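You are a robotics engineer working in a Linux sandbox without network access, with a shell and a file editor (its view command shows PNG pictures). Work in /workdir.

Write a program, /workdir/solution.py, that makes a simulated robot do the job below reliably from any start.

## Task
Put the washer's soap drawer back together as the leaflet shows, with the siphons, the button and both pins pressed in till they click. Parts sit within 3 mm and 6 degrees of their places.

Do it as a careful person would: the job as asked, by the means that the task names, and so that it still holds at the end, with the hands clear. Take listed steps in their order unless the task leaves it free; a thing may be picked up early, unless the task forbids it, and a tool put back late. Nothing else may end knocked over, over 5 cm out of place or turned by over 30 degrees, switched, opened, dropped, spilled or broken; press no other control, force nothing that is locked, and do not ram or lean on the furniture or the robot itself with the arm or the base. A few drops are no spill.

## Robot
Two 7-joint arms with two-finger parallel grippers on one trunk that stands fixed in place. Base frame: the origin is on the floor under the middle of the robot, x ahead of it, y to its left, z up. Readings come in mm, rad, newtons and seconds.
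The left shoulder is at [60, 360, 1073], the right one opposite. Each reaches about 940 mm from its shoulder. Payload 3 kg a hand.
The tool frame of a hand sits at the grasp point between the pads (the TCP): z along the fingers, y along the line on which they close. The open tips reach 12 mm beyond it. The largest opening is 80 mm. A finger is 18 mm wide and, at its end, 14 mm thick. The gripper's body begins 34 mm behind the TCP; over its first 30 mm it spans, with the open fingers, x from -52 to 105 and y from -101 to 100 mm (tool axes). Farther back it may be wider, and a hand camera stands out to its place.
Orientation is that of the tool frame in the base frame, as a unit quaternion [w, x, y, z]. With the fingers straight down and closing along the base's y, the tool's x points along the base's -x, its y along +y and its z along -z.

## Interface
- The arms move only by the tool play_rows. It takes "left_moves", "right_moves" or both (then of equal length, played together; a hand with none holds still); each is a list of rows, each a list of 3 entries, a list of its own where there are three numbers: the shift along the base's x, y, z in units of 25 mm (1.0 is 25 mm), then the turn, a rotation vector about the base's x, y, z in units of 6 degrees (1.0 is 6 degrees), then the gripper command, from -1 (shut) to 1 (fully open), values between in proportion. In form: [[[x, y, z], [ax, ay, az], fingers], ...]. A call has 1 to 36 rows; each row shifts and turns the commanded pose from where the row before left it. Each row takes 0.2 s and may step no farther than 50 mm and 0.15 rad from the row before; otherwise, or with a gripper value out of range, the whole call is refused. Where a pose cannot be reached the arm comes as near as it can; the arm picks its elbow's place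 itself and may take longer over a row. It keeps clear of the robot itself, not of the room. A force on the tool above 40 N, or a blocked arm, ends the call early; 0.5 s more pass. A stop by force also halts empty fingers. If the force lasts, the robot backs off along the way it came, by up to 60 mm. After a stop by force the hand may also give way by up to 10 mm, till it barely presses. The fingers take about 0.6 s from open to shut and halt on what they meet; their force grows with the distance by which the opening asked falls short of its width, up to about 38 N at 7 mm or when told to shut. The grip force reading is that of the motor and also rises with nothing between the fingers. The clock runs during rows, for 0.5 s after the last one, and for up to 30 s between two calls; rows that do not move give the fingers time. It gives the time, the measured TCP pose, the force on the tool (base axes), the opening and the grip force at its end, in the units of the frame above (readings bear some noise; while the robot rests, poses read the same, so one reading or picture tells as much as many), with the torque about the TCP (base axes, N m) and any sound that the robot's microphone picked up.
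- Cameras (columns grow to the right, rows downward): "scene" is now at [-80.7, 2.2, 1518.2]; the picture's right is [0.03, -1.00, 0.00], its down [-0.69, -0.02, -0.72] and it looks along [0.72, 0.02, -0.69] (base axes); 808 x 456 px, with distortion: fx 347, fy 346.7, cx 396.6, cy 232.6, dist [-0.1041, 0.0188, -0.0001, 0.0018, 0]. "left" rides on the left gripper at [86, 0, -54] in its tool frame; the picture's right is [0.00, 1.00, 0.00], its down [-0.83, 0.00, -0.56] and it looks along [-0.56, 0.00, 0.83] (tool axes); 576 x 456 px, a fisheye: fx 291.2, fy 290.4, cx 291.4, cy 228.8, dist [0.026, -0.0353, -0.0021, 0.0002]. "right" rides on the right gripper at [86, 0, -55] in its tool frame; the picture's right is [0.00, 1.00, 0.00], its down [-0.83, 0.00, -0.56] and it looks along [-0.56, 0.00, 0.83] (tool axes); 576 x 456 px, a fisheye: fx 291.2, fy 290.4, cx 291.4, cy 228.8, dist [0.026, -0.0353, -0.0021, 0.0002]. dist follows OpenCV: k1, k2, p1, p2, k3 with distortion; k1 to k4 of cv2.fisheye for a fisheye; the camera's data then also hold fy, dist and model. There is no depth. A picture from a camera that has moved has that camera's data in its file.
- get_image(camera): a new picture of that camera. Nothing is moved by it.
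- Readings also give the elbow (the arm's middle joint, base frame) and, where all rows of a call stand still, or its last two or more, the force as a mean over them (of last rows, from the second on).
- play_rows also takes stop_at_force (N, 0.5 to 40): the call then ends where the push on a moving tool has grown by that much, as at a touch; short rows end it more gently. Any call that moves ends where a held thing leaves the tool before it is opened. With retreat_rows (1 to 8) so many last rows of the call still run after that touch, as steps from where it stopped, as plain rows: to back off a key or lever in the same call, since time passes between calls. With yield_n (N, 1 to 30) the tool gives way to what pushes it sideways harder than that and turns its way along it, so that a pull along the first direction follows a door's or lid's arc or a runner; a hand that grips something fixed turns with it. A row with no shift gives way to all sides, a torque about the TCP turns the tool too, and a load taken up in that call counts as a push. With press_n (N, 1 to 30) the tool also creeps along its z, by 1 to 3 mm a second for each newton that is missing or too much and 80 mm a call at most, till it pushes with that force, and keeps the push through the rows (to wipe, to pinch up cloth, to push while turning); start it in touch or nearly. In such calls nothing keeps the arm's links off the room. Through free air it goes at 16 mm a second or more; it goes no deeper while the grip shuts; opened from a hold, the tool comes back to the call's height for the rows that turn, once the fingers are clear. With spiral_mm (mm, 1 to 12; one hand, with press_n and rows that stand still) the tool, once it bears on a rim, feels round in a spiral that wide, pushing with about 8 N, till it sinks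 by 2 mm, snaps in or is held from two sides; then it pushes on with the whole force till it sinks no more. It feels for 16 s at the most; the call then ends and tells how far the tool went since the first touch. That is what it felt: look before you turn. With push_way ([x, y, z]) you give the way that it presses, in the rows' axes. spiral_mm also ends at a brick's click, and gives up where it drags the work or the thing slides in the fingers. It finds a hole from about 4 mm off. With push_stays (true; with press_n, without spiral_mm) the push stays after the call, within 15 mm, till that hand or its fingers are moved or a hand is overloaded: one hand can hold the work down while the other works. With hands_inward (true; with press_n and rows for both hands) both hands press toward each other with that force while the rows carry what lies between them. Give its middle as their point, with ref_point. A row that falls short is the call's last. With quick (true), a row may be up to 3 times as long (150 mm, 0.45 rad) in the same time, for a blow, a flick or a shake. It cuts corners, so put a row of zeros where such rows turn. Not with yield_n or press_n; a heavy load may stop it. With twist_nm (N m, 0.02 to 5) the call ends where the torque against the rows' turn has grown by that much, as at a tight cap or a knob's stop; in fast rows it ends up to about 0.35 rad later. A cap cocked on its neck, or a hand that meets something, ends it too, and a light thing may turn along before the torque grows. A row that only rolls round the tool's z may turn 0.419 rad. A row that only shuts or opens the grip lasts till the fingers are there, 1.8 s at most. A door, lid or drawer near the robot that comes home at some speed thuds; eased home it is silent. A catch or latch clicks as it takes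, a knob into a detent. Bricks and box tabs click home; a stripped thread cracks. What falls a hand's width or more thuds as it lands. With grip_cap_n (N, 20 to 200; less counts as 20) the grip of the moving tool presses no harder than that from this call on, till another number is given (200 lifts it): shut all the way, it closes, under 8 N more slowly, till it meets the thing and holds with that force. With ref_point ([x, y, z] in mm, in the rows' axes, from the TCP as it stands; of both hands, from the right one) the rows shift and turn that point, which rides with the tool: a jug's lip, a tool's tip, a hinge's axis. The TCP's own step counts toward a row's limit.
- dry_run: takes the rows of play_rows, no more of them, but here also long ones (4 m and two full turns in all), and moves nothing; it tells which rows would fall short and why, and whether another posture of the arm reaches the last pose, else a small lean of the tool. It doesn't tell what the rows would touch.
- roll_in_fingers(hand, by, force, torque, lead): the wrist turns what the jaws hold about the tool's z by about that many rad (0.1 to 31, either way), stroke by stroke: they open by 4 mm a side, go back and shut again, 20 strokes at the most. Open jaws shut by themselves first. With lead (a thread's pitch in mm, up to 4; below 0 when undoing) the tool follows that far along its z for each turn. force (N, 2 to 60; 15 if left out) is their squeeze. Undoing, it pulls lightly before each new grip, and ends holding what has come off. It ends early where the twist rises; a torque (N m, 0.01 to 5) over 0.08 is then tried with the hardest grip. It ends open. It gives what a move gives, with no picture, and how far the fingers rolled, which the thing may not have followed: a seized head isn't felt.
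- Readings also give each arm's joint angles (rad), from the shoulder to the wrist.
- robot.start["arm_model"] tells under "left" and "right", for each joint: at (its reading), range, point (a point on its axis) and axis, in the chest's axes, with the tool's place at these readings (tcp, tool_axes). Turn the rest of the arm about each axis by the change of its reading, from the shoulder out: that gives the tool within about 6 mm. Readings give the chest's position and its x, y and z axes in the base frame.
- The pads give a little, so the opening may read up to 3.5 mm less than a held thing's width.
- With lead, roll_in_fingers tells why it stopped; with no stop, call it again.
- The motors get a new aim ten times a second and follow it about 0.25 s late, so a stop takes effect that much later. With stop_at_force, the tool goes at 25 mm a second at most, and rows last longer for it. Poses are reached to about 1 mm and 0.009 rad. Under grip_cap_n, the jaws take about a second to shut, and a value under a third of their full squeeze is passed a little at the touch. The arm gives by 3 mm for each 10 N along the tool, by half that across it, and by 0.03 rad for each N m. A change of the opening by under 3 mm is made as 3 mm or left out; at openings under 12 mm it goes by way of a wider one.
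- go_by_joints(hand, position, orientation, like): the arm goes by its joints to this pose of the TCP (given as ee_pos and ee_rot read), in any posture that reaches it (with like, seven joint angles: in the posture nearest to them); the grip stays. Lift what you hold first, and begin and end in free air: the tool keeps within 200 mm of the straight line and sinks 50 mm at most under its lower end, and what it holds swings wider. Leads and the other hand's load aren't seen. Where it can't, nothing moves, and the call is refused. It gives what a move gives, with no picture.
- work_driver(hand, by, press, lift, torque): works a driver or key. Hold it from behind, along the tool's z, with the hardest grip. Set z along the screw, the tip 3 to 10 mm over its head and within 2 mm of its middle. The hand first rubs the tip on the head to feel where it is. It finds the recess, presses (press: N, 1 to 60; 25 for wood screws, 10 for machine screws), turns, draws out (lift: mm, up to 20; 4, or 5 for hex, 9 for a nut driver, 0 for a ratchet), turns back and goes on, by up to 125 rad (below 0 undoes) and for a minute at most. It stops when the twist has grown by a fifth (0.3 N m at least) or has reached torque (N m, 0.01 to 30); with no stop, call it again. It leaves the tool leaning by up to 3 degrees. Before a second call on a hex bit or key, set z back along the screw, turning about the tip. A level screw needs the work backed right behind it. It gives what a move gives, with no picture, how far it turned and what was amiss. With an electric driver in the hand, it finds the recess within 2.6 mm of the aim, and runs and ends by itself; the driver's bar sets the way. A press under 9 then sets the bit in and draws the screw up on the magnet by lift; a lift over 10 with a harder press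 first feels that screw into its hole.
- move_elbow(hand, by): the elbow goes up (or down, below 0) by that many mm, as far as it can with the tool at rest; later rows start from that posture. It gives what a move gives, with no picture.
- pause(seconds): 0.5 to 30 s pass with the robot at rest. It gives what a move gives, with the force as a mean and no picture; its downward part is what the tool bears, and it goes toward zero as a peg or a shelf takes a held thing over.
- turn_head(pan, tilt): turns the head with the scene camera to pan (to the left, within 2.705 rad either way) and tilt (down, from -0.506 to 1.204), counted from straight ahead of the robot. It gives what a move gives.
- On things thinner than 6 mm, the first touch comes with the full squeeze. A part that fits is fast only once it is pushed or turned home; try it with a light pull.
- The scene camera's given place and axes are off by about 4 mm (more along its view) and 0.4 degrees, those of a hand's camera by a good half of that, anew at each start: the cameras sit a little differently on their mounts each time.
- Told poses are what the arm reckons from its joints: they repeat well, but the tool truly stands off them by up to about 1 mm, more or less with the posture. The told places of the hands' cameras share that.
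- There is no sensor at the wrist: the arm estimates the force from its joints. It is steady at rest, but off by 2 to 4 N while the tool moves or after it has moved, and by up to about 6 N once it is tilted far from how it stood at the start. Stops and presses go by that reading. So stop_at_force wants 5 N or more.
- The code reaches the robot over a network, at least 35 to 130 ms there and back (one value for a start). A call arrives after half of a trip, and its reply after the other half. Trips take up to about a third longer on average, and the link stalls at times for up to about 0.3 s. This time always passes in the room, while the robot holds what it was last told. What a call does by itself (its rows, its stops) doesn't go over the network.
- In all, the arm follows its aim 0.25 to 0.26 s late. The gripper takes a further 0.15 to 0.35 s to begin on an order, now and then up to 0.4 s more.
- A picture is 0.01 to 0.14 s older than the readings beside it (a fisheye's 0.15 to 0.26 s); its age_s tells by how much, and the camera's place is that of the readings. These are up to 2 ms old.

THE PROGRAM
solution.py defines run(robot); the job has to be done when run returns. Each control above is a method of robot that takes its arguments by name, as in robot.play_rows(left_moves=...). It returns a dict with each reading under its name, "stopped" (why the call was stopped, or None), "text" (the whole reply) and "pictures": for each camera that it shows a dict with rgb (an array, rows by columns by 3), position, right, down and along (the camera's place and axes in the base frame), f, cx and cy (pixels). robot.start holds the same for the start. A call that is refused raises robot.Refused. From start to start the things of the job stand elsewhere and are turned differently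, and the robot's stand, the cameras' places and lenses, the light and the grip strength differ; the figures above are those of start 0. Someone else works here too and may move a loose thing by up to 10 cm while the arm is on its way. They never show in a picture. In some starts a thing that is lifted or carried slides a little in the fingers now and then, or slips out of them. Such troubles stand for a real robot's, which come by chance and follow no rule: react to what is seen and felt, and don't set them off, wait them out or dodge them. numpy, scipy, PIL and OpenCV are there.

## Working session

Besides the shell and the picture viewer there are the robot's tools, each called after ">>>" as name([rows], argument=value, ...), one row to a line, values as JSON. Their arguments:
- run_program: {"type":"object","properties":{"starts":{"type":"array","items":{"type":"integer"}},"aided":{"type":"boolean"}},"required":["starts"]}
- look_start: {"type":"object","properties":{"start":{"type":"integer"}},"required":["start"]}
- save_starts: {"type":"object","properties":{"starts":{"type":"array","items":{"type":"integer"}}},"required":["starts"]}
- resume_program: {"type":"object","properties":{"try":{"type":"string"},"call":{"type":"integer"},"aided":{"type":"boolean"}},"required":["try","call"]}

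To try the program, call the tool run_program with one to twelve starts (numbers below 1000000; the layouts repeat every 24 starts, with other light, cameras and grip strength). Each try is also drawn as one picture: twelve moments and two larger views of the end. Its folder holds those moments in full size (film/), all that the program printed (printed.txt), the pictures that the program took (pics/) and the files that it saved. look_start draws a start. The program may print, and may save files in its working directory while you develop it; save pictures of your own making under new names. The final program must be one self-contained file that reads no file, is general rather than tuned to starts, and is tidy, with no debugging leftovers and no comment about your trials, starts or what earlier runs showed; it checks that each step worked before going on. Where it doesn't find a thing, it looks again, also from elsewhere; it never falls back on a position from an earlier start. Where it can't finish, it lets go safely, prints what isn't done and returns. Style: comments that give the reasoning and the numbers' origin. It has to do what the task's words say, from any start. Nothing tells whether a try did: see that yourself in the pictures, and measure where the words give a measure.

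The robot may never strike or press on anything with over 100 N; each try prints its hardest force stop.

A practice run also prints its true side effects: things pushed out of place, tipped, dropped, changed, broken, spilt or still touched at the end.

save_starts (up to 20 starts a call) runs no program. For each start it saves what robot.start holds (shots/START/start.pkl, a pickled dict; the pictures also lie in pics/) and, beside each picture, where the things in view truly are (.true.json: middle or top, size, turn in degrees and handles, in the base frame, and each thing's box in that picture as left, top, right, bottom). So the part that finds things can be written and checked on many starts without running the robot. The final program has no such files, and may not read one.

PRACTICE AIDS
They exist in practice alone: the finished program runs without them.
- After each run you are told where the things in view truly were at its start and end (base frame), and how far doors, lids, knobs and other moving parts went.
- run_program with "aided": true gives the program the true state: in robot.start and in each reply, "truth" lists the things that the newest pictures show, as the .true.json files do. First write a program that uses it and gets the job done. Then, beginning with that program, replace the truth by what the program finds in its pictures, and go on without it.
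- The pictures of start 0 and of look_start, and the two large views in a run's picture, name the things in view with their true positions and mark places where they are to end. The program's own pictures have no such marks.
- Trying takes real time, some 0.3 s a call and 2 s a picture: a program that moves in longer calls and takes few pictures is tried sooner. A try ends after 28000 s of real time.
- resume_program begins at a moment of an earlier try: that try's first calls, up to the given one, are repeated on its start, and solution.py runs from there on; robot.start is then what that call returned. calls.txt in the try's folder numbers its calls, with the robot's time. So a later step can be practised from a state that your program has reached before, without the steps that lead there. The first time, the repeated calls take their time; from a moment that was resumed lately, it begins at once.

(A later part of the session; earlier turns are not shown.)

View /workdir/tmp/sheet0.png

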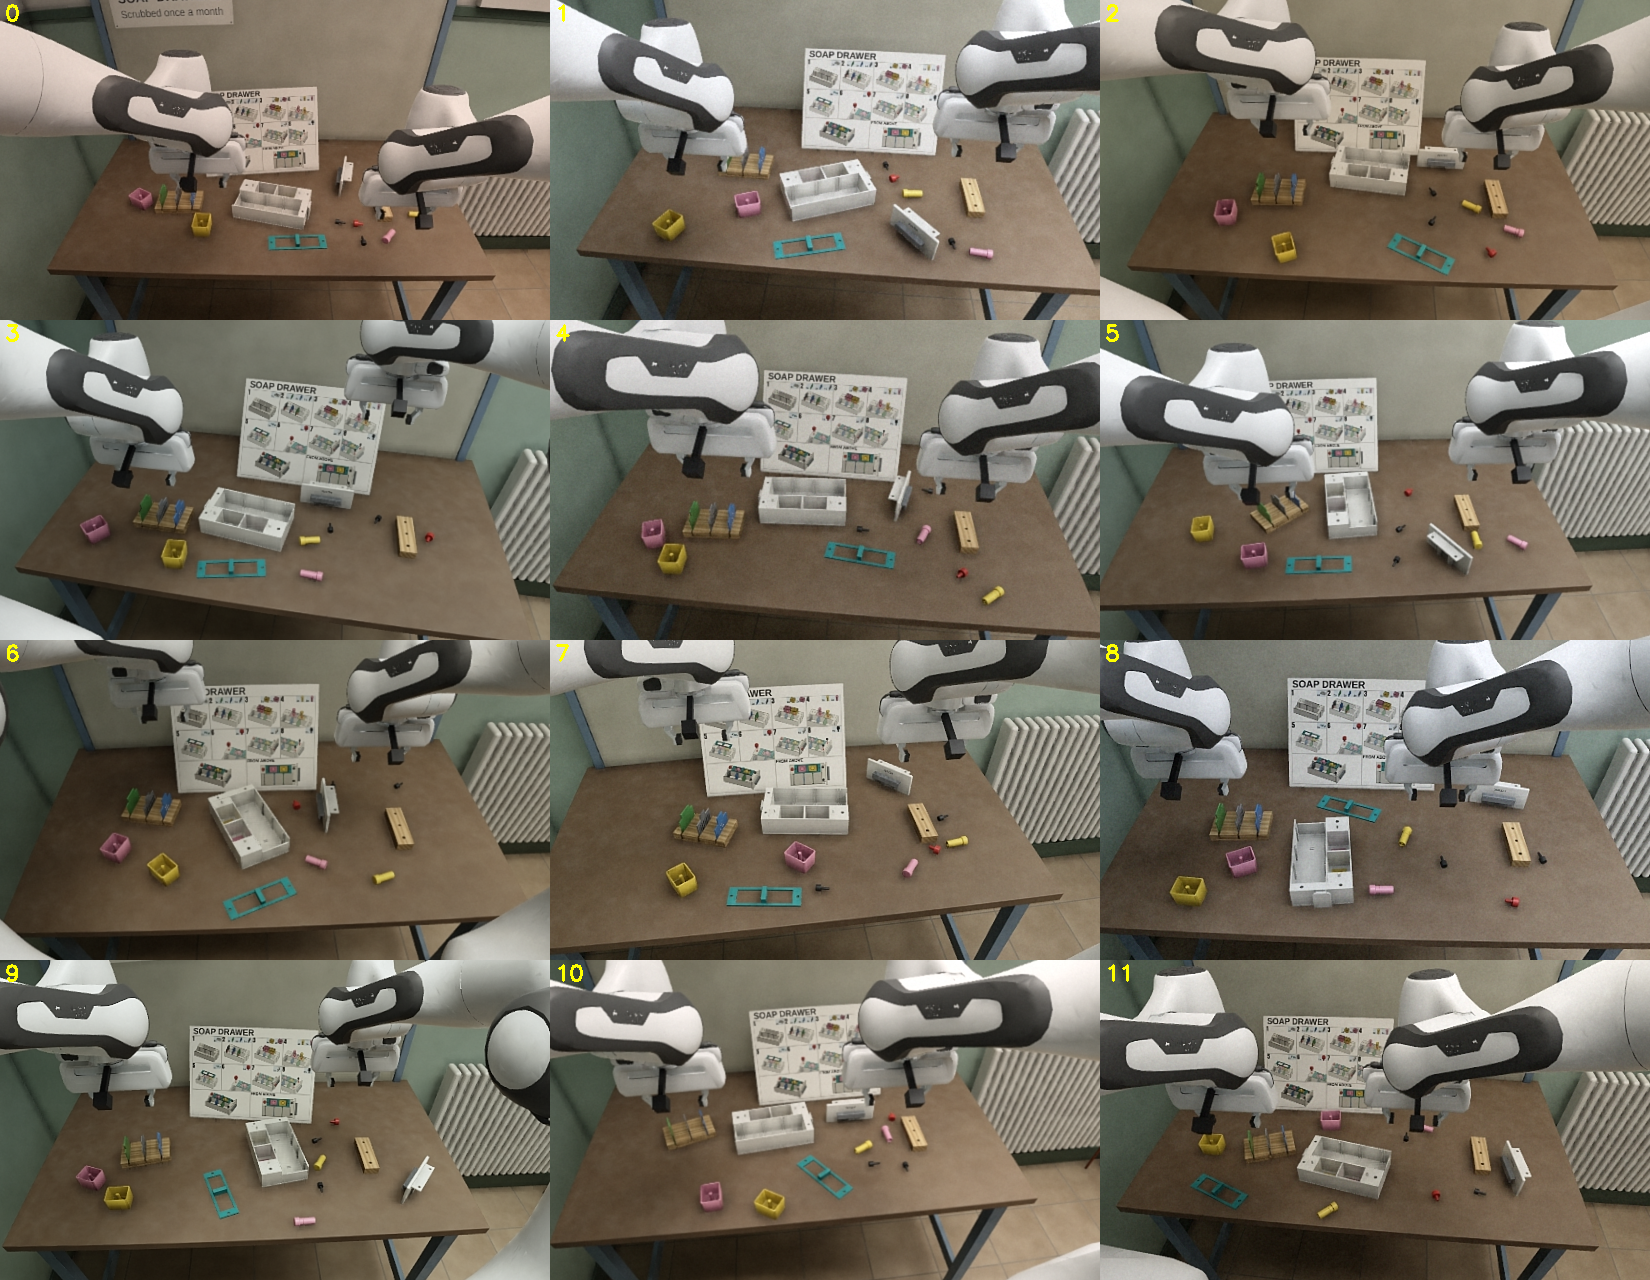

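View /workdir/tmp/sheet1.png

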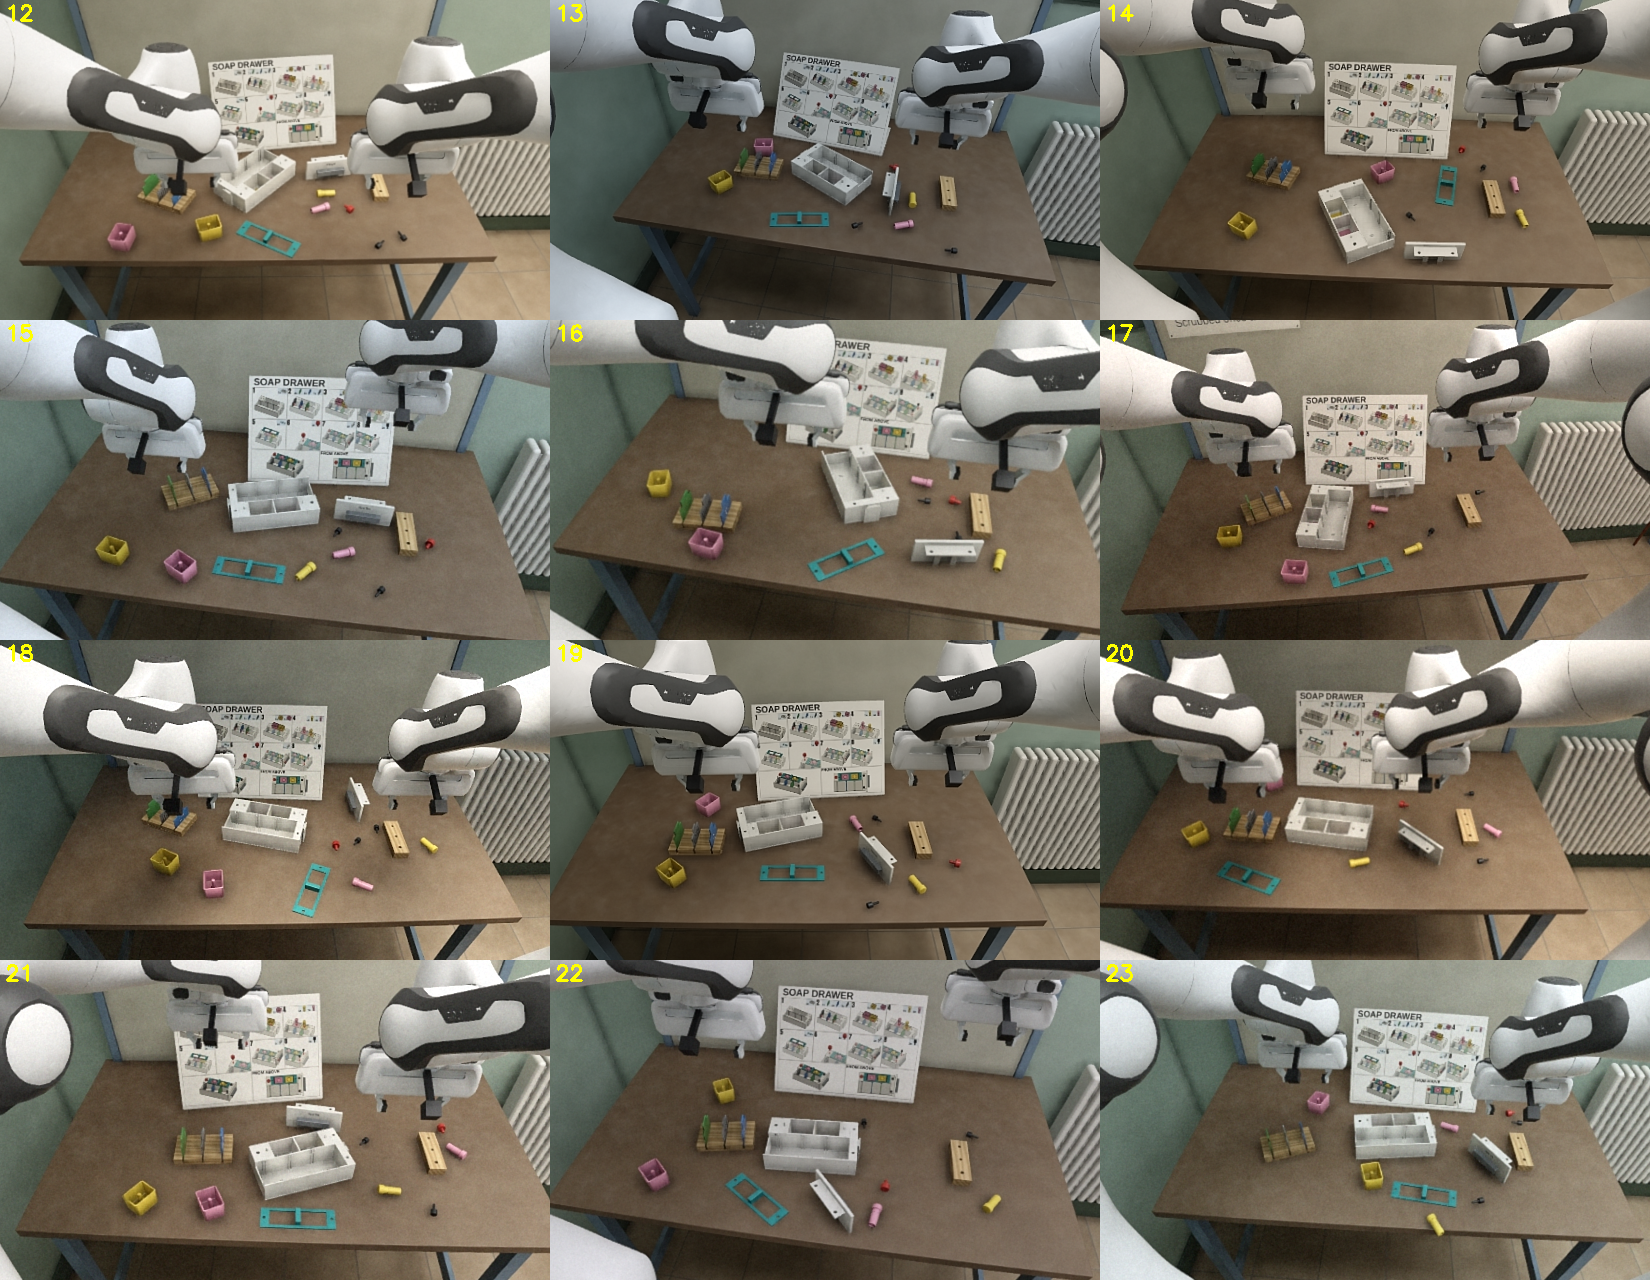

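```bash
cd /workdir; cat > base.py <<'E'
import numpy as np, cv2, pickle
from scipy.spatial.transform import Rotation as Rot
def q2R(q): return Rot.from_quat([q[1],q[2],q[3],q[0]]).as_matrix()
def R2q(R):
    q=Rot.from_matrix(R).as_quat(); return [q[3],q[0],q[1],q[2]]
def Rz(a): return Rot.from_euler('z',a,degrees=True).as_matrix()
def Ry(a): return Rot.from_euler('y',a,degrees=True).as_matrix()
def Rx(a): return Rot.from_euler('x',a,degrees=True).as_matrix()
DOWN=np.diag([-1.,1,-1])
CAM_P=np.array([86.,0,-54.5]); CAM_A=np.array([-.5624,0,.8269])
class Bot:
    def __init__(s,robot):
        s.r=robot; s.last=robot.start; s.g={'left':1,'right':1}; s.n=0
    def pose(s,h): return np.array(s.last[h+'_ee_pos']),q2R(s.last[h+'_ee_rot'])
    def call(s,name,**k):
        r=getattr(s.r,name)(**k); s.last={**s.last,**r}; return r
    def rows(s,h,p,R,step=45,ang=.14):
        p0,R0=s.pose(h); d=np.array(p)-p0; w=Rot.from_matrix(R@R0.T).as_rotvec()
        n=int(max(1,np.ceil(np.linalg.norm(d)/step),np.ceil(np.linalg.norm(w)/ang)))
        return [[list(d/n/25),list(w/n/np.radians(6)),s.g[h]] for _ in range(n)]
    def move(s,h,p,R,step=45,ang=.14,**k):
        rows=s.rows(h,p,R,step,ang)
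        for i in range(0,len(rows),36):
            r=s.call('play_rows',**{h+'_moves':rows[i:i+36]},**k)
        p1,R1=s.pose(h)
        print('move',h,np.round(p,1),'err',np.round(p1-p,1),np.round(np.degrees(Rot.from_matrix(R1@R.T).as_rotvec()),2),r['stopped'],'t',r['t'],list(r['pictures']) if 'pictures' in r else None)
        return r
    def look(s,h,target,dist,az,el):
        # camera looks at target from azimuth heading az, pitch el below the horizon
        R=Rz(az)@Ry(-(55.78-el))@DOWN
        c=np.array(target)-dist*(R@CAM_A)
        return s.move(h,c-R@CAM_P,R)
    def shot(s,cam,name):
        r=s.r.get_image(camera=cam); p=r['pictures'][cam]
        pickle.dump((p,{k:v for k,v in r.items() if k!='pictures'}),open(name+'.pkl','wb'))
        cv2.imwrite(name+'.png',p['rgb'][:,:,::-1]); return p
E
cat > ex1.py <<'E'
def run(robot):
    b=Bot(robot)
    print(robot.start.get('truth'))
    r=b.move('left',[450,450,1050],DOWN); print(r['text'])
    b.look('right',[960,0,873],330,0,35); b.shot('right','leaf_all')
    for i,(y,z) in enumerate([(130,930),(30,930),(-70,930),(-150,930),(-150,860),(-70,860),(30,860),(130,860)]):
        b.look('right',[965+(z-873)*.6,y+30,z],200,0,30); b.shot('right',f'leaf{i}')
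E
cat base.py ex1.py > solution.py; grep -h -o '"name": "leaflet[^}]*' shots/{3,6,15,21}/pics/*.true.json
```

```text
"name": "leaflet", "centre": [955.0, 50.0, 873.0], "size": [420.0, 193.0, 265.0], "yaw": -92.0, "tilt": 0, "foot_top_z": [740.0, 1005.0], "box": [46, 301, 254, 423]
"name": "leaflet", "centre": [955.0, 50.0, 873.0], "size": [420.0, 193.0, 265.0], "yaw": -92.0, "tilt": 0, "foot_top_z": [740.0, 1005.0], "box": [257, 214, 529, 412]
"name": "leaflet", "centre": [955.0, 50.0, 873.0], "size": [420.0, 193.0, 265.0], "yaw": -92.0, "tilt": 0, "foot_top_z": [740.0, 1005.0], "box": [367, 79, 517, 196]
"name": "leaflet", "centre": [853.0, 16.0, 873.0], "size": [420.0, 193.0, 265.0], "yaw": -90.0, "tilt": 0, "foot_top_z": [740.0, 1005.0], "box": [18, 185, 323, 414]
"name": "leaflet", "centre": [853.0, 16.0, 873.0], "size": [420.0, 193.0, 265.0], "yaw": -90.0, "tilt": 0, "foot_top_z": [740.0, 1005.0], "box": [331, 247, 583, 432]
"name": "leaflet", "centre": [853.0, 16.0, 873.0], "size": [420.0, 193.0, 265.0], "yaw": -90.0, "tilt": 0, "foot_top_z": [740.0, 1005.0], "box": [299, 64, 450, 173]
"name": "leaflet", "centre": [959.0, -3.0, 873.0], "size": [420.0, 193.0, 265.0], "yaw": -85.0, "tilt": 0, "foot_top_z": [740.0, 1005.0], "box": [24, 282, 245, 435]
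"name": "leaflet", "centre": [959.0, -3.0, 873.0], "size": [420.0, 193.0, 265.0], "yaw": -85.0, "tilt": 0, "foot_top_z": [740.0, 1005.0], "box": [237, 225, 527, 430]
"name": "leaflet", "centre": [959.0, -3.0, 873.0], "size": [420.0, 193.0, 265.0], "yaw": -85.0, "tilt": 0, "foot_top_z": [740.0, 1005.0], "box": [378, 76, 525, 186]
"name": "leaflet", "centre": [971.0, 98.0, 873.0], "size": [420.0, 193.0, 265.0], "yaw": -81.0, "tilt": 0, "foot_top_z": [740.0, 1005.0], "box": [120, 226, 445, 426]
"name": "leaflet", "centre": [971.0, 98.0, 873.0], "size": [420.0, 193.0, 265.0], "yaw": -81.0, "tilt": 0, "foot_top_z": [740.0, 1005.0], "box": [336, 286, 543, 424]
"name": "leaflet", "centre": [971.0, 98.0, 873.0], "size": [420.0, 193.0, 265.0], "yaw": -81.0, "tilt": 0, "foot_top_z": [740.0, 1005.0], "box": [303, 53, 453, 170]
```

>>> run_program(starts=[15], aided=true)

```text
start 15: the program ran to its end; ended at 14 s after 19 calls; force stops 0; side effects: none; picture: runs/004_start15/film.png
truly, at the start (base frame, mm): soap drawer body middle [728.0, 112.0, 772.0], turned 106.0 degrees; strainer middle [766.0, 354.0, 778.0], turned -59.0 degrees; gel gate middle [792.0, 311.0, 779.0], turned -59.0 degrees; prewash divider middle [741.0, 397.0, 778.0], turned -59.0 degrees; softener cup middle [483.0, 297.0, 762.0], turned -119.0 degrees; bleach cup middle [507.0, 482.0, 762.0], turned 77.0 degrees; cup cover middle [513.0, 138.0, 749.0], turned -93.0 degrees; drawer front middle [725.0, -137.0, 775.0], turned 176.0 degrees; softener siphon middle [590.0, -88.0, 751.0], turned 112.0 degrees; bleach siphon middle [520.0, 3.0, 751.0], turned 141.0 degrees; release button middle [648.0, -308.0, 751.0], turned -32.0 degrees; locking pin middle [484.0,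 -172.0, 748.0], turned -114.0 degrees; locking pin middle [661.0, -70.0, 748.0], turned -106.0 degrees; draining block middle [766.0, 354.0, 751.0], turned -59.0 degrees; pin holder middle [680.0, -250.0, 752.0], turned -90.0 degrees; leaflet middle [959.0, -3.0, 873.0], turned -85.0 degrees
truly, at the end (base frame, mm): soap drawer body middle [728.0, 112.0, 772.0], turned 106.0 degrees; strainer middle [766.0, 354.0, 778.0], turned -59.0 degrees; gel gate middle [792.0, 311.0, 779.0], turned -59.0 degrees; prewash divider middle [741.0, 397.0, 778.0], turned -59.0 degrees; softener cup middle [483.0, 297.0, 762.0], turned -119.0 degrees; bleach cup middle [507.0, 482.0, 762.0], turned 77.0 degrees; cup cover middle [513.0, 138.0, 749.0], turned -93.0 degrees; drawer front middle [725.0, -137.0, 775.0], turned 176.0 degrees; softener siphon middle [590.0, -88.0, 751.0], turned 112.0 degrees; bleach siphon middle [520.0, 3.0, 751.0], turned 141.0 degrees; release button middle [648.0, -308.0, 751.0], turned -32.0 degrees; locking pin middle [484.0, -172.0, 748.0], turned -114.0 degrees; locking pin middle [661.0, -70.0, 748.0], turned -106.0 degrees; leaflet middle [959.0, -3.0, 873.0], turned -85.0 degrees; pin holder middle [680.0, -250.0, 752.0], turned -90.0 degrees; draining block middle [766.0, 354.0, 751.0], turned -59.0 degrees
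, 'size': [22.0, 22.0, 29.0], 'yaw': -32.0, 'tilt': 92, 'foot_top_z': [740.0, 762.0]}, {'name': 'locking pin', 'centre': [484.0, -172.0, 748.0], 'size': [16.0, 16.0, 33.0], 'yaw': -114.0, 'tilt': 92, 'foot_top_z': [738.0, 758.0]}, {'name': 'locking pin', 'centre': [661.0, -70.0, 748.0], 'size': [16.0, 16.0, 33.0], 'yaw': -106.0, 'tilt': 92, 'foot_top_z': [738.0, 758.0]}, {'name': 'draining block', 'centre': [766.0, 354.0, 751.0], 'size': [150.0, 90.0, 22.0], 'yaw': -59.0, 'tilt': 0, 'foot_top_z': [740.0, 762.0]}, {'name': 'pin holder', 'centre': [680.0, -250.0, 752.0], 'size': [44.0, 136.0, 24.0], 'yaw': -90.0, 'tilt': 0, 'foot_top_z': [740.0, 764.0]}, {'name': 'leaflet', 'centre': [959.0, -3.0, 873.0], 'size': [420.0, 193.0, 265.0], 'yaw': -85.0, 'tilt': 0, 'foot_top_z': [740.0, 1005.0]}]
move left [ 450  450 1050] err [-0.7  0.5  0.1] [-0.11 -0.11 -0.11] None t 1.4 []
t: 1.4
left_ee_pos: [449.3, 450.5, 1050.1]
left_ee_rot: [0.001, 0.001, 1.0, -0.001]
left_wrist_force: [0.8, -1.2, 0.3]
left_ft_torque: [0.07, 0.06, 0.11]
left_opening: 80.0
left_finger_force: 0.0
left_joint angles: [-0.105, -0.433, -0.12, 2.571, -0.056, 1.0, -0.185]
left_elbow: [1.1, 364.0, 1394.0]
right_ee_pos: [675.2, -139.1, 1075.2]
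right_ee_rot: [0.0, 0.001, 1.0, 0.0]
right_wrist_force: [0.5, -0.4, -1.1]
right_ft_torque: [0.11, -0.02, -0.15]
right_opening: 80.0
right_finger_force: 0.0
right_joint angles: [0.271, 0.323, 0.086, 1.627, -0.03, 1.194, 0.363]
right_elbow: [230.0, -305.9, 1347.1]
left joints allow a turn about the tool's z of: [4.189, -3.142]
chest position: [0.1, -0.1, 1073.2]
chest axes: [[1.0, 0.0, -0.0003], [0.0, 1.0, 0.0001], [0.0003, -0.0001, 1.0]]
head pan, tilt: [0.14, 0.812]
move right [ 789.4    0.  1041.8] err [-0.9  0.   0.2] [0.11 0.16 0.02] None t 3.1 []
move right [ 927.1  160.  1018.3] err [-105.3 -120.5   17.9] [0.2  3.41 0.16] None t 4.9 []
move right [ 927.1   60.  1018.3] err [-105.3  -20.5   17.9] [0.2  3.41 0.16] None t 5.9 []
move right [ 927.1  -40.  1018.3] err [-103.    76.5   17.3] [0.31 3.29 0.19] None t 6.8 []
move right [ 927.1 -120.  1018.3] err [-69.4 101.1  11.2] [-0.05  2.24  0.22] None t 7.9 []
move right [ 885.1 -120.   948.3] err [ 0.7 -0.3 -0.3] [ 0.  -0.1  0. ] None t 10.3 []
move right [885.1 -40.  948.3] err [-2.2 -0.5 -0.3] [-0.03  0.01  0.11] None t 11.7 []
move right [885.1  60.  948.3] err [  -2.2 -100.2   -0.7] [0.11 0.01 0.03] None t 13.4 []
move right [885.1 160.  948.3] err [  -3.  -198.3   -0.8] [0.11 0.01 0.03] None t 14.3 []
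```

```bash
cd /workdir; ls -R runs/004_start15 | head -70; cat runs/004_start15/calls.txt; cat > vw.py <<'E'
import sys,cv2,numpy as np
# vw.py out scale rot files...
out=sys.argv[1]; sc=float(sys.argv[2]); rot=int(sys.argv[3]); cols=int(sys.argv[4]); ims=[]
for f in sys.argv[5:]:
    im=cv2.imread(f)
    if rot: im=im[::-1,::-1]
    im=cv2.resize(im,None,fx=sc,fy=sc,interpolation=cv2.INTER_CUBIC)
    cv2.putText(im,f.split('/')[-1],(5,18),0,0.6,(0,255,255),2)
    ims.append(im)
H=max(i.shape[0] for i in ims); W=max(i.shape[1] for i in ims)
ims=[cv2.copyMakeBorder(i,0,H-i.shape[0],0,W-i.shape[1],0) for i in ims]
while len(ims)%cols: ims.append(ims[0]*0)
cv2.imwrite(out,np.vstack([np.hstack(ims[i:i+cols]) for i in range(0,len(ims),cols)]))
E
D=runs/004_start15; python3 vw.py tmp/a.png 2 1 2 $D/leaf_all.png $D/leaf0.png $D/leaf3.png $D/leaf4.png
```

```text
runs/004_start15:
calls.txt
film
film.png
leaf0.pkl
leaf0.png
leaf1.pkl
leaf1.png
leaf2.pkl
leaf2.png
leaf3.pkl
leaf3.png
leaf4.pkl
leaf4.png
leaf5.pkl
leaf5.png
leaf6.pkl
leaf6.png
leaf7.pkl
leaf7.png
leaf_all.pkl
leaf_all.png
pics
printed.txt
solution.py

runs/004_start15/film:
00_0s.png
01_0s.png
02_5s.png
03_5s.png
04_5s.png
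05_5s.png
06_10s.png
07_10s.png
08_10s.png
09_10s.png
10_14s.png
11_14s.png

runs/004_start15/pics:
000_left.json
000_left.png
000_right.json
000_right.png
000_scene.json
000_scene.png
003_right.json
003_right.png
005_right.json
005_right.png
008_right.json
008_right.png
010_right.json
010_right.png
012_right.json
012_right.png
015_right.json
015_right.png
017_right.json
017_right.png
019_right.json
019_right.png
021_right.json
021_right.png
1 1.4 s play_rows
2 3.1 s play_rows
3 3.3 s get_image
4 4.9 s play_rows
5 5.0 s get_image
6 5.9 s play_rows
7 6.0 s get_image
8 6.8 s play_rows
9 6.9 s get_image
10 7.9 s play_rows
11 8.0 s get_image
12 10.3 s play_rows
13 10.4 s get_image
14 11.7 s play_rows
15 11.8 s get_image
16 13.4 s play_rows
17 13.5 s get_image
18 14.3 s play_rows
19 14.4 s get_image
```

View /workdir/tmp/a.png

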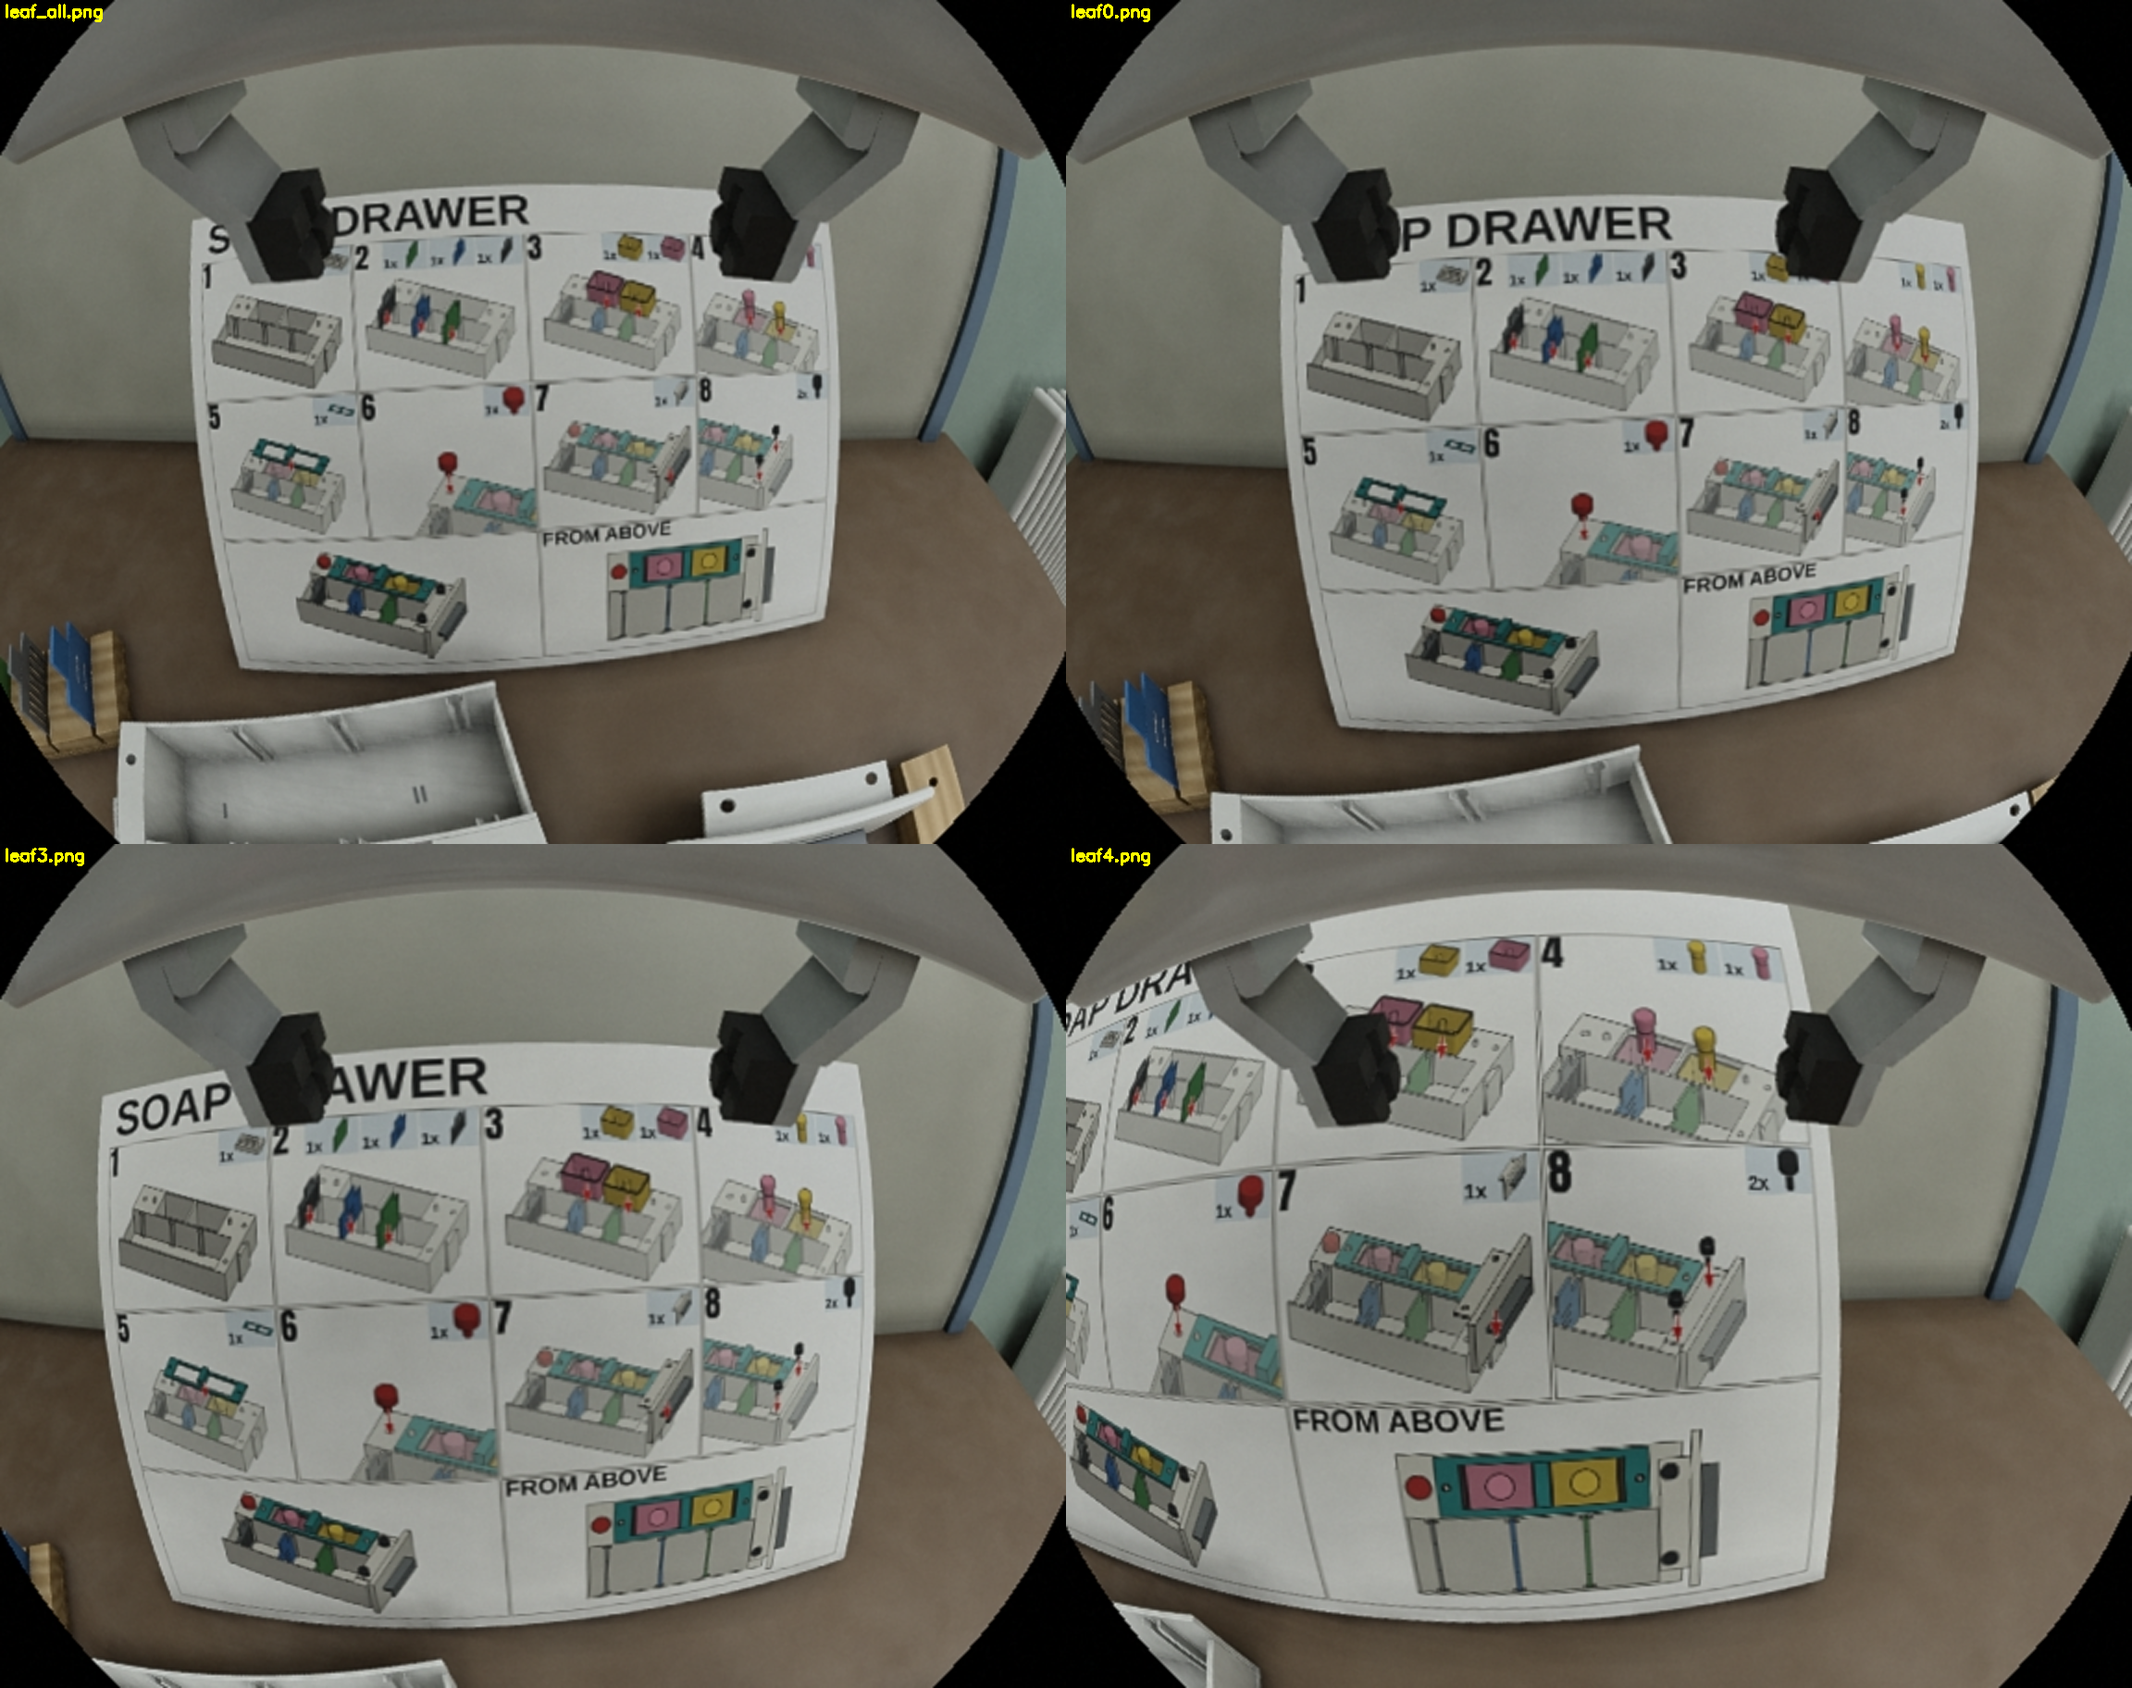

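```bash
cd /workdir; cat > ex2.py <<'E'
def run(robot):
    b=Bot(robot)
    T={}
    for t in robot.start['truth']: T.setdefault(t['name'],t)
    c=lambda n: np.array(T[n]['centre'])
    def views(h,name,tgt,lst):
        for i,(dist,az,el) in enumerate(lst):
            R=Rz(az)@Ry(-(55.78-el))@DOWN
            p=np.array(tgt)-dist*(R@CAM_A)-R@CAM_P
            b.move(h,[*b.pose(h)[0][:2],max(p[2],900)],b.pose(h)[1])
            b.move(h,[p[0],p[1],max(p[2],900)],R)
            b.move(h,p,R)
            b.call('pause',seconds=.5)
            b.shot(h,f'{name}{i}')
    b.move('right',[450,-450,1050],DOWN)
    views('left','body',c('soap drawer body'),[(220,0,85),(220,0,60),(220,-60,65),(220,60,65),(220,-110,60),(220,110,60)])
    views('left','block',c('draining block')+[0,0,25],[(180,0,80),(180,-60,55),(180,30,60),(180,100,55)])
    views('left','cupp',c('softener cup'),[(130,0,85),(140,0,60),(140,-60,55)])
    views('left','cupy',c('bleach cup'),[(130,0,85),(140,0,60)])
    views('left','cover',c('cup cover'),[(150,0,85),(150,0,55),(150,-70,55)])
    b.move('left',[450,450,1050],DOWN)
    views('right','front',c('drawer front'),[(170,0,85),(170,0,55),(170,70,55),(170,130,55),(170,-70,55),(170,-130,55)])
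    views('right','sip',c('softener siphon'),[(125,0,80),(125,22,55),(125,110,55),(125,-70,55)])
    views('right','but',c('release button'),[(120,0,80),(120,-30,55),(120,60,55)])
    views('right','pin',np.array([484,-172,748]),[(120,0,80),(120,-24,55),(120,66,55)])
    views('right','hold',c('pin holder'),[(140,0,85),(150,90,65)])
E
cat base.py ex2.py > solution.py;D=runs/004_start15; python3 vw.py tmp/a.png 3 1 1 $D/leaf6.png
```

```text
(no output)
```

>>> run_program(starts=[15], aided=true)

```text
start 15: the program ran to its end; ended at 172 s after 182 calls; force stops 0; side effects: none; picture: runs/005_start15/film.png
truly, at the start (base frame, mm): soap drawer body middle [728.0, 112.0, 772.0], turned 106.0 degrees; strainer middle [766.0, 354.0, 778.0], turned -59.0 degrees; gel gate middle [792.0, 311.0, 779.0], turned -59.0 degrees; prewash divider middle [741.0, 397.0, 778.0], turned -59.0 degrees; softener cup middle [483.0, 297.0, 762.0], turned -119.0 degrees; bleach cup middle [507.0, 482.0, 762.0], turned 77.0 degrees; cup cover middle [513.0, 138.0, 749.0], turned -93.0 degrees; drawer front middle [725.0, -137.0, 775.0], turned 176.0 degrees; softener siphon middle [590.0, -88.0, 751.0], turned 112.0 degrees; bleach siphon middle [520.0, 3.0, 751.0], turned 141.0 degrees; release button middle [648.0, -308.0, 751.0], turned -32.0 degrees; locking pin middle [484.0, -172.0, 748.0], turned -114.0 degrees; locking pin middle [661.0, -70.0, 748.0], turned -106.0 degrees; draining block middle [766.0, 354.0, 751.0], turned -59.0 degrees; pin holder middle [680.0, -250.0, 752.0], turned -90.0 degrees; leaflet middle [959.0, -3.0, 873.0], turned -85.0 degrees
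truly, at the end (base frame, mm): soap drawer body middle [728.0, 112.0, 772.0], turned 106.0 degrees; strainer middle [766.0, 354.0, 778.0], turned -59.0 degrees; gel gate middle [792.0, 311.0, 779.0], turned -59.0 degrees; prewash divider middle [741.0, 397.0, 778.0], turned -59.0 degrees; softener cup middle [483.0, 297.0, 762.0], turned -119.0 degrees; bleach cup middle [507.0, 482.0, 762.0], turned 77.0 degrees; cup cover middle [513.0, 138.0, 749.0], turned -93.0 degrees; drawer front middle [725.0, -137.0, 775.0], turned 176.0 degrees; softener siphon middle [590.0, -88.0, 751.0], turned 112.0 degrees; bleach siphon middle [520.0, 3.0, 751.0], turned 141.0 degrees; release button middle [648.0, -308.0, 751.0], turned -32.0 degrees; locking pin middle [484.0, -172.0, 748.0], turned -114.0 degrees; locking pin middle [661.0, -70.0, 748.0], turned -106.0 degrees; pin holder middle [680.0, -250.0, 752.0], turned -90.0 degrees; leaflet middle [959.0, -3.0, 873.0], turned -85.0 degrees; draining block middle [766.0, 354.0, 751.0], turned -59.0 degrees
00. ] err [ 0.8  2.1 -0.2] [  0.02   0.14 -11.97] None t 140.2 []
move right [ 595.1 -102.1  800.1] err [-0.1  2.  94.3] [  0.02   0.14 -12.21] None t 141.0 []
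move right [ 594.9 -100.2  900. ] err [-0.1  0.1  0. ] [0. 0. 0.] None t 143.0 []
move right [ 683.2 -308.   900. ] err [-88.5 208.   -0.3] [-17.86 -20.52 -80.82] None t 143.8 []
move right [ 683.2 -308.   784.2] err [-88.5 207.9 115.6] [-17.86 -20.52 -80.82] None t 144.7 []
move right [ 594.7 -100.1  900. ] err [ 0.   0.1 -0.2] [0. 0. 0.] None t 146.7 []
move right [ 663.5 -317.   900. ] err [-6.880e+01  2.169e+02 -2.000e-01] [  0.06  -0.   -52.21] None t 147.5 []
move right [ 663.5 -317.   796. ] err [-68.8 217.  103.8] [  0.06  -0.   -52.21] None t 148.3 []
move right [ 594.7 -100.   900. ] err [ 0.   0.  -0.2] [0. 0. 0.] None t 150.3 []
move right [ 657.  -292.5  900. ] err [-62.3 192.4  -0.2] [ 5.0000e-02  5.0000e-02 -1.4221e+02] None t 151.2 []
move right [ 657.  -292.5  796. ] err [-62.3 192.5 103.8] [ 5.0000e-02  5.0000e-02 -1.4221e+02] None t 151.9 []
move right [ 594.7 -100.   900. ] err [-0.2  0.   0.8] [0. 0. 0.] None t 154.0 []
move right [ 519.2 -172.   900. ] err [75.3 72.   0.7] [-17.86 -20.52 -80.82] None t 154.8 []
move right [ 519.2 -172.   781.2] err [ 75.3  72.  119.5] [-17.86 -20.52 -80.82] None t 155.6 []
move right [ 594.5 -100.   900. ] err [ 0.3  0.  -0.2] [-0.01  0.16 -0.  ] None t 157.7 []
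move right [ 500.4 -179.3  900. ] err [94.4 79.3 -0.1] [  0.06   0.   -58.21] None t 158.4 []
move right [ 500.4 -179.3  793. ] err [ 94.4  79.3 106.9] [  0.06   0.   -58.21] None t 159.3 []
move right [ 594.8 -100.   900. ] err [ 0.   0.  -0.1] [0. 0. 0.] None t 161.3 []
move right [ 491.3 -155.6  900. ] err [ 1.035e+02  5.560e+01 -1.000e-01] [ 5.0000e-02  6.0000e-02 -1.4821e+02] None t 162.1 []
move right [ 491.3 -155.6  793. ] err [103.5  55.6 106.9] [ 5.0000e-02  6.0000e-02 -1.4821e+02] None t 162.9 []
move right [ 594.8 -100.   900. ] err [ 0.   0.  -0.1] [0. 0. 0.] None t 164.9 []
move right [ 716.2 -250.   900. ] err [-1.214e+02  1.500e+02 -1.000e-01] [-21.43 -24.61 -80.2 ] None t 165.8 []
move right [ 716.2 -250.   801.9] err [-121.4  150.    98. ] [-21.43 -24.61 -80.2 ] None t 166.6 []
move right [ 594.8 -100.   900. ] err [ 0.   0.  -0.1] [0. 0. 0.] None t 168.6 []
move right [ 680.  -237.2  900. ] err [-8.520e+01  1.372e+02 -1.000e-01] [   1.06  -14.94 -171.59] None t 169.4 []
move right [ 680.  -237.2  820.4] err [-85.2 137.2  79.5] [   1.06  -14.94 -171.59] None t 170.2 []
```

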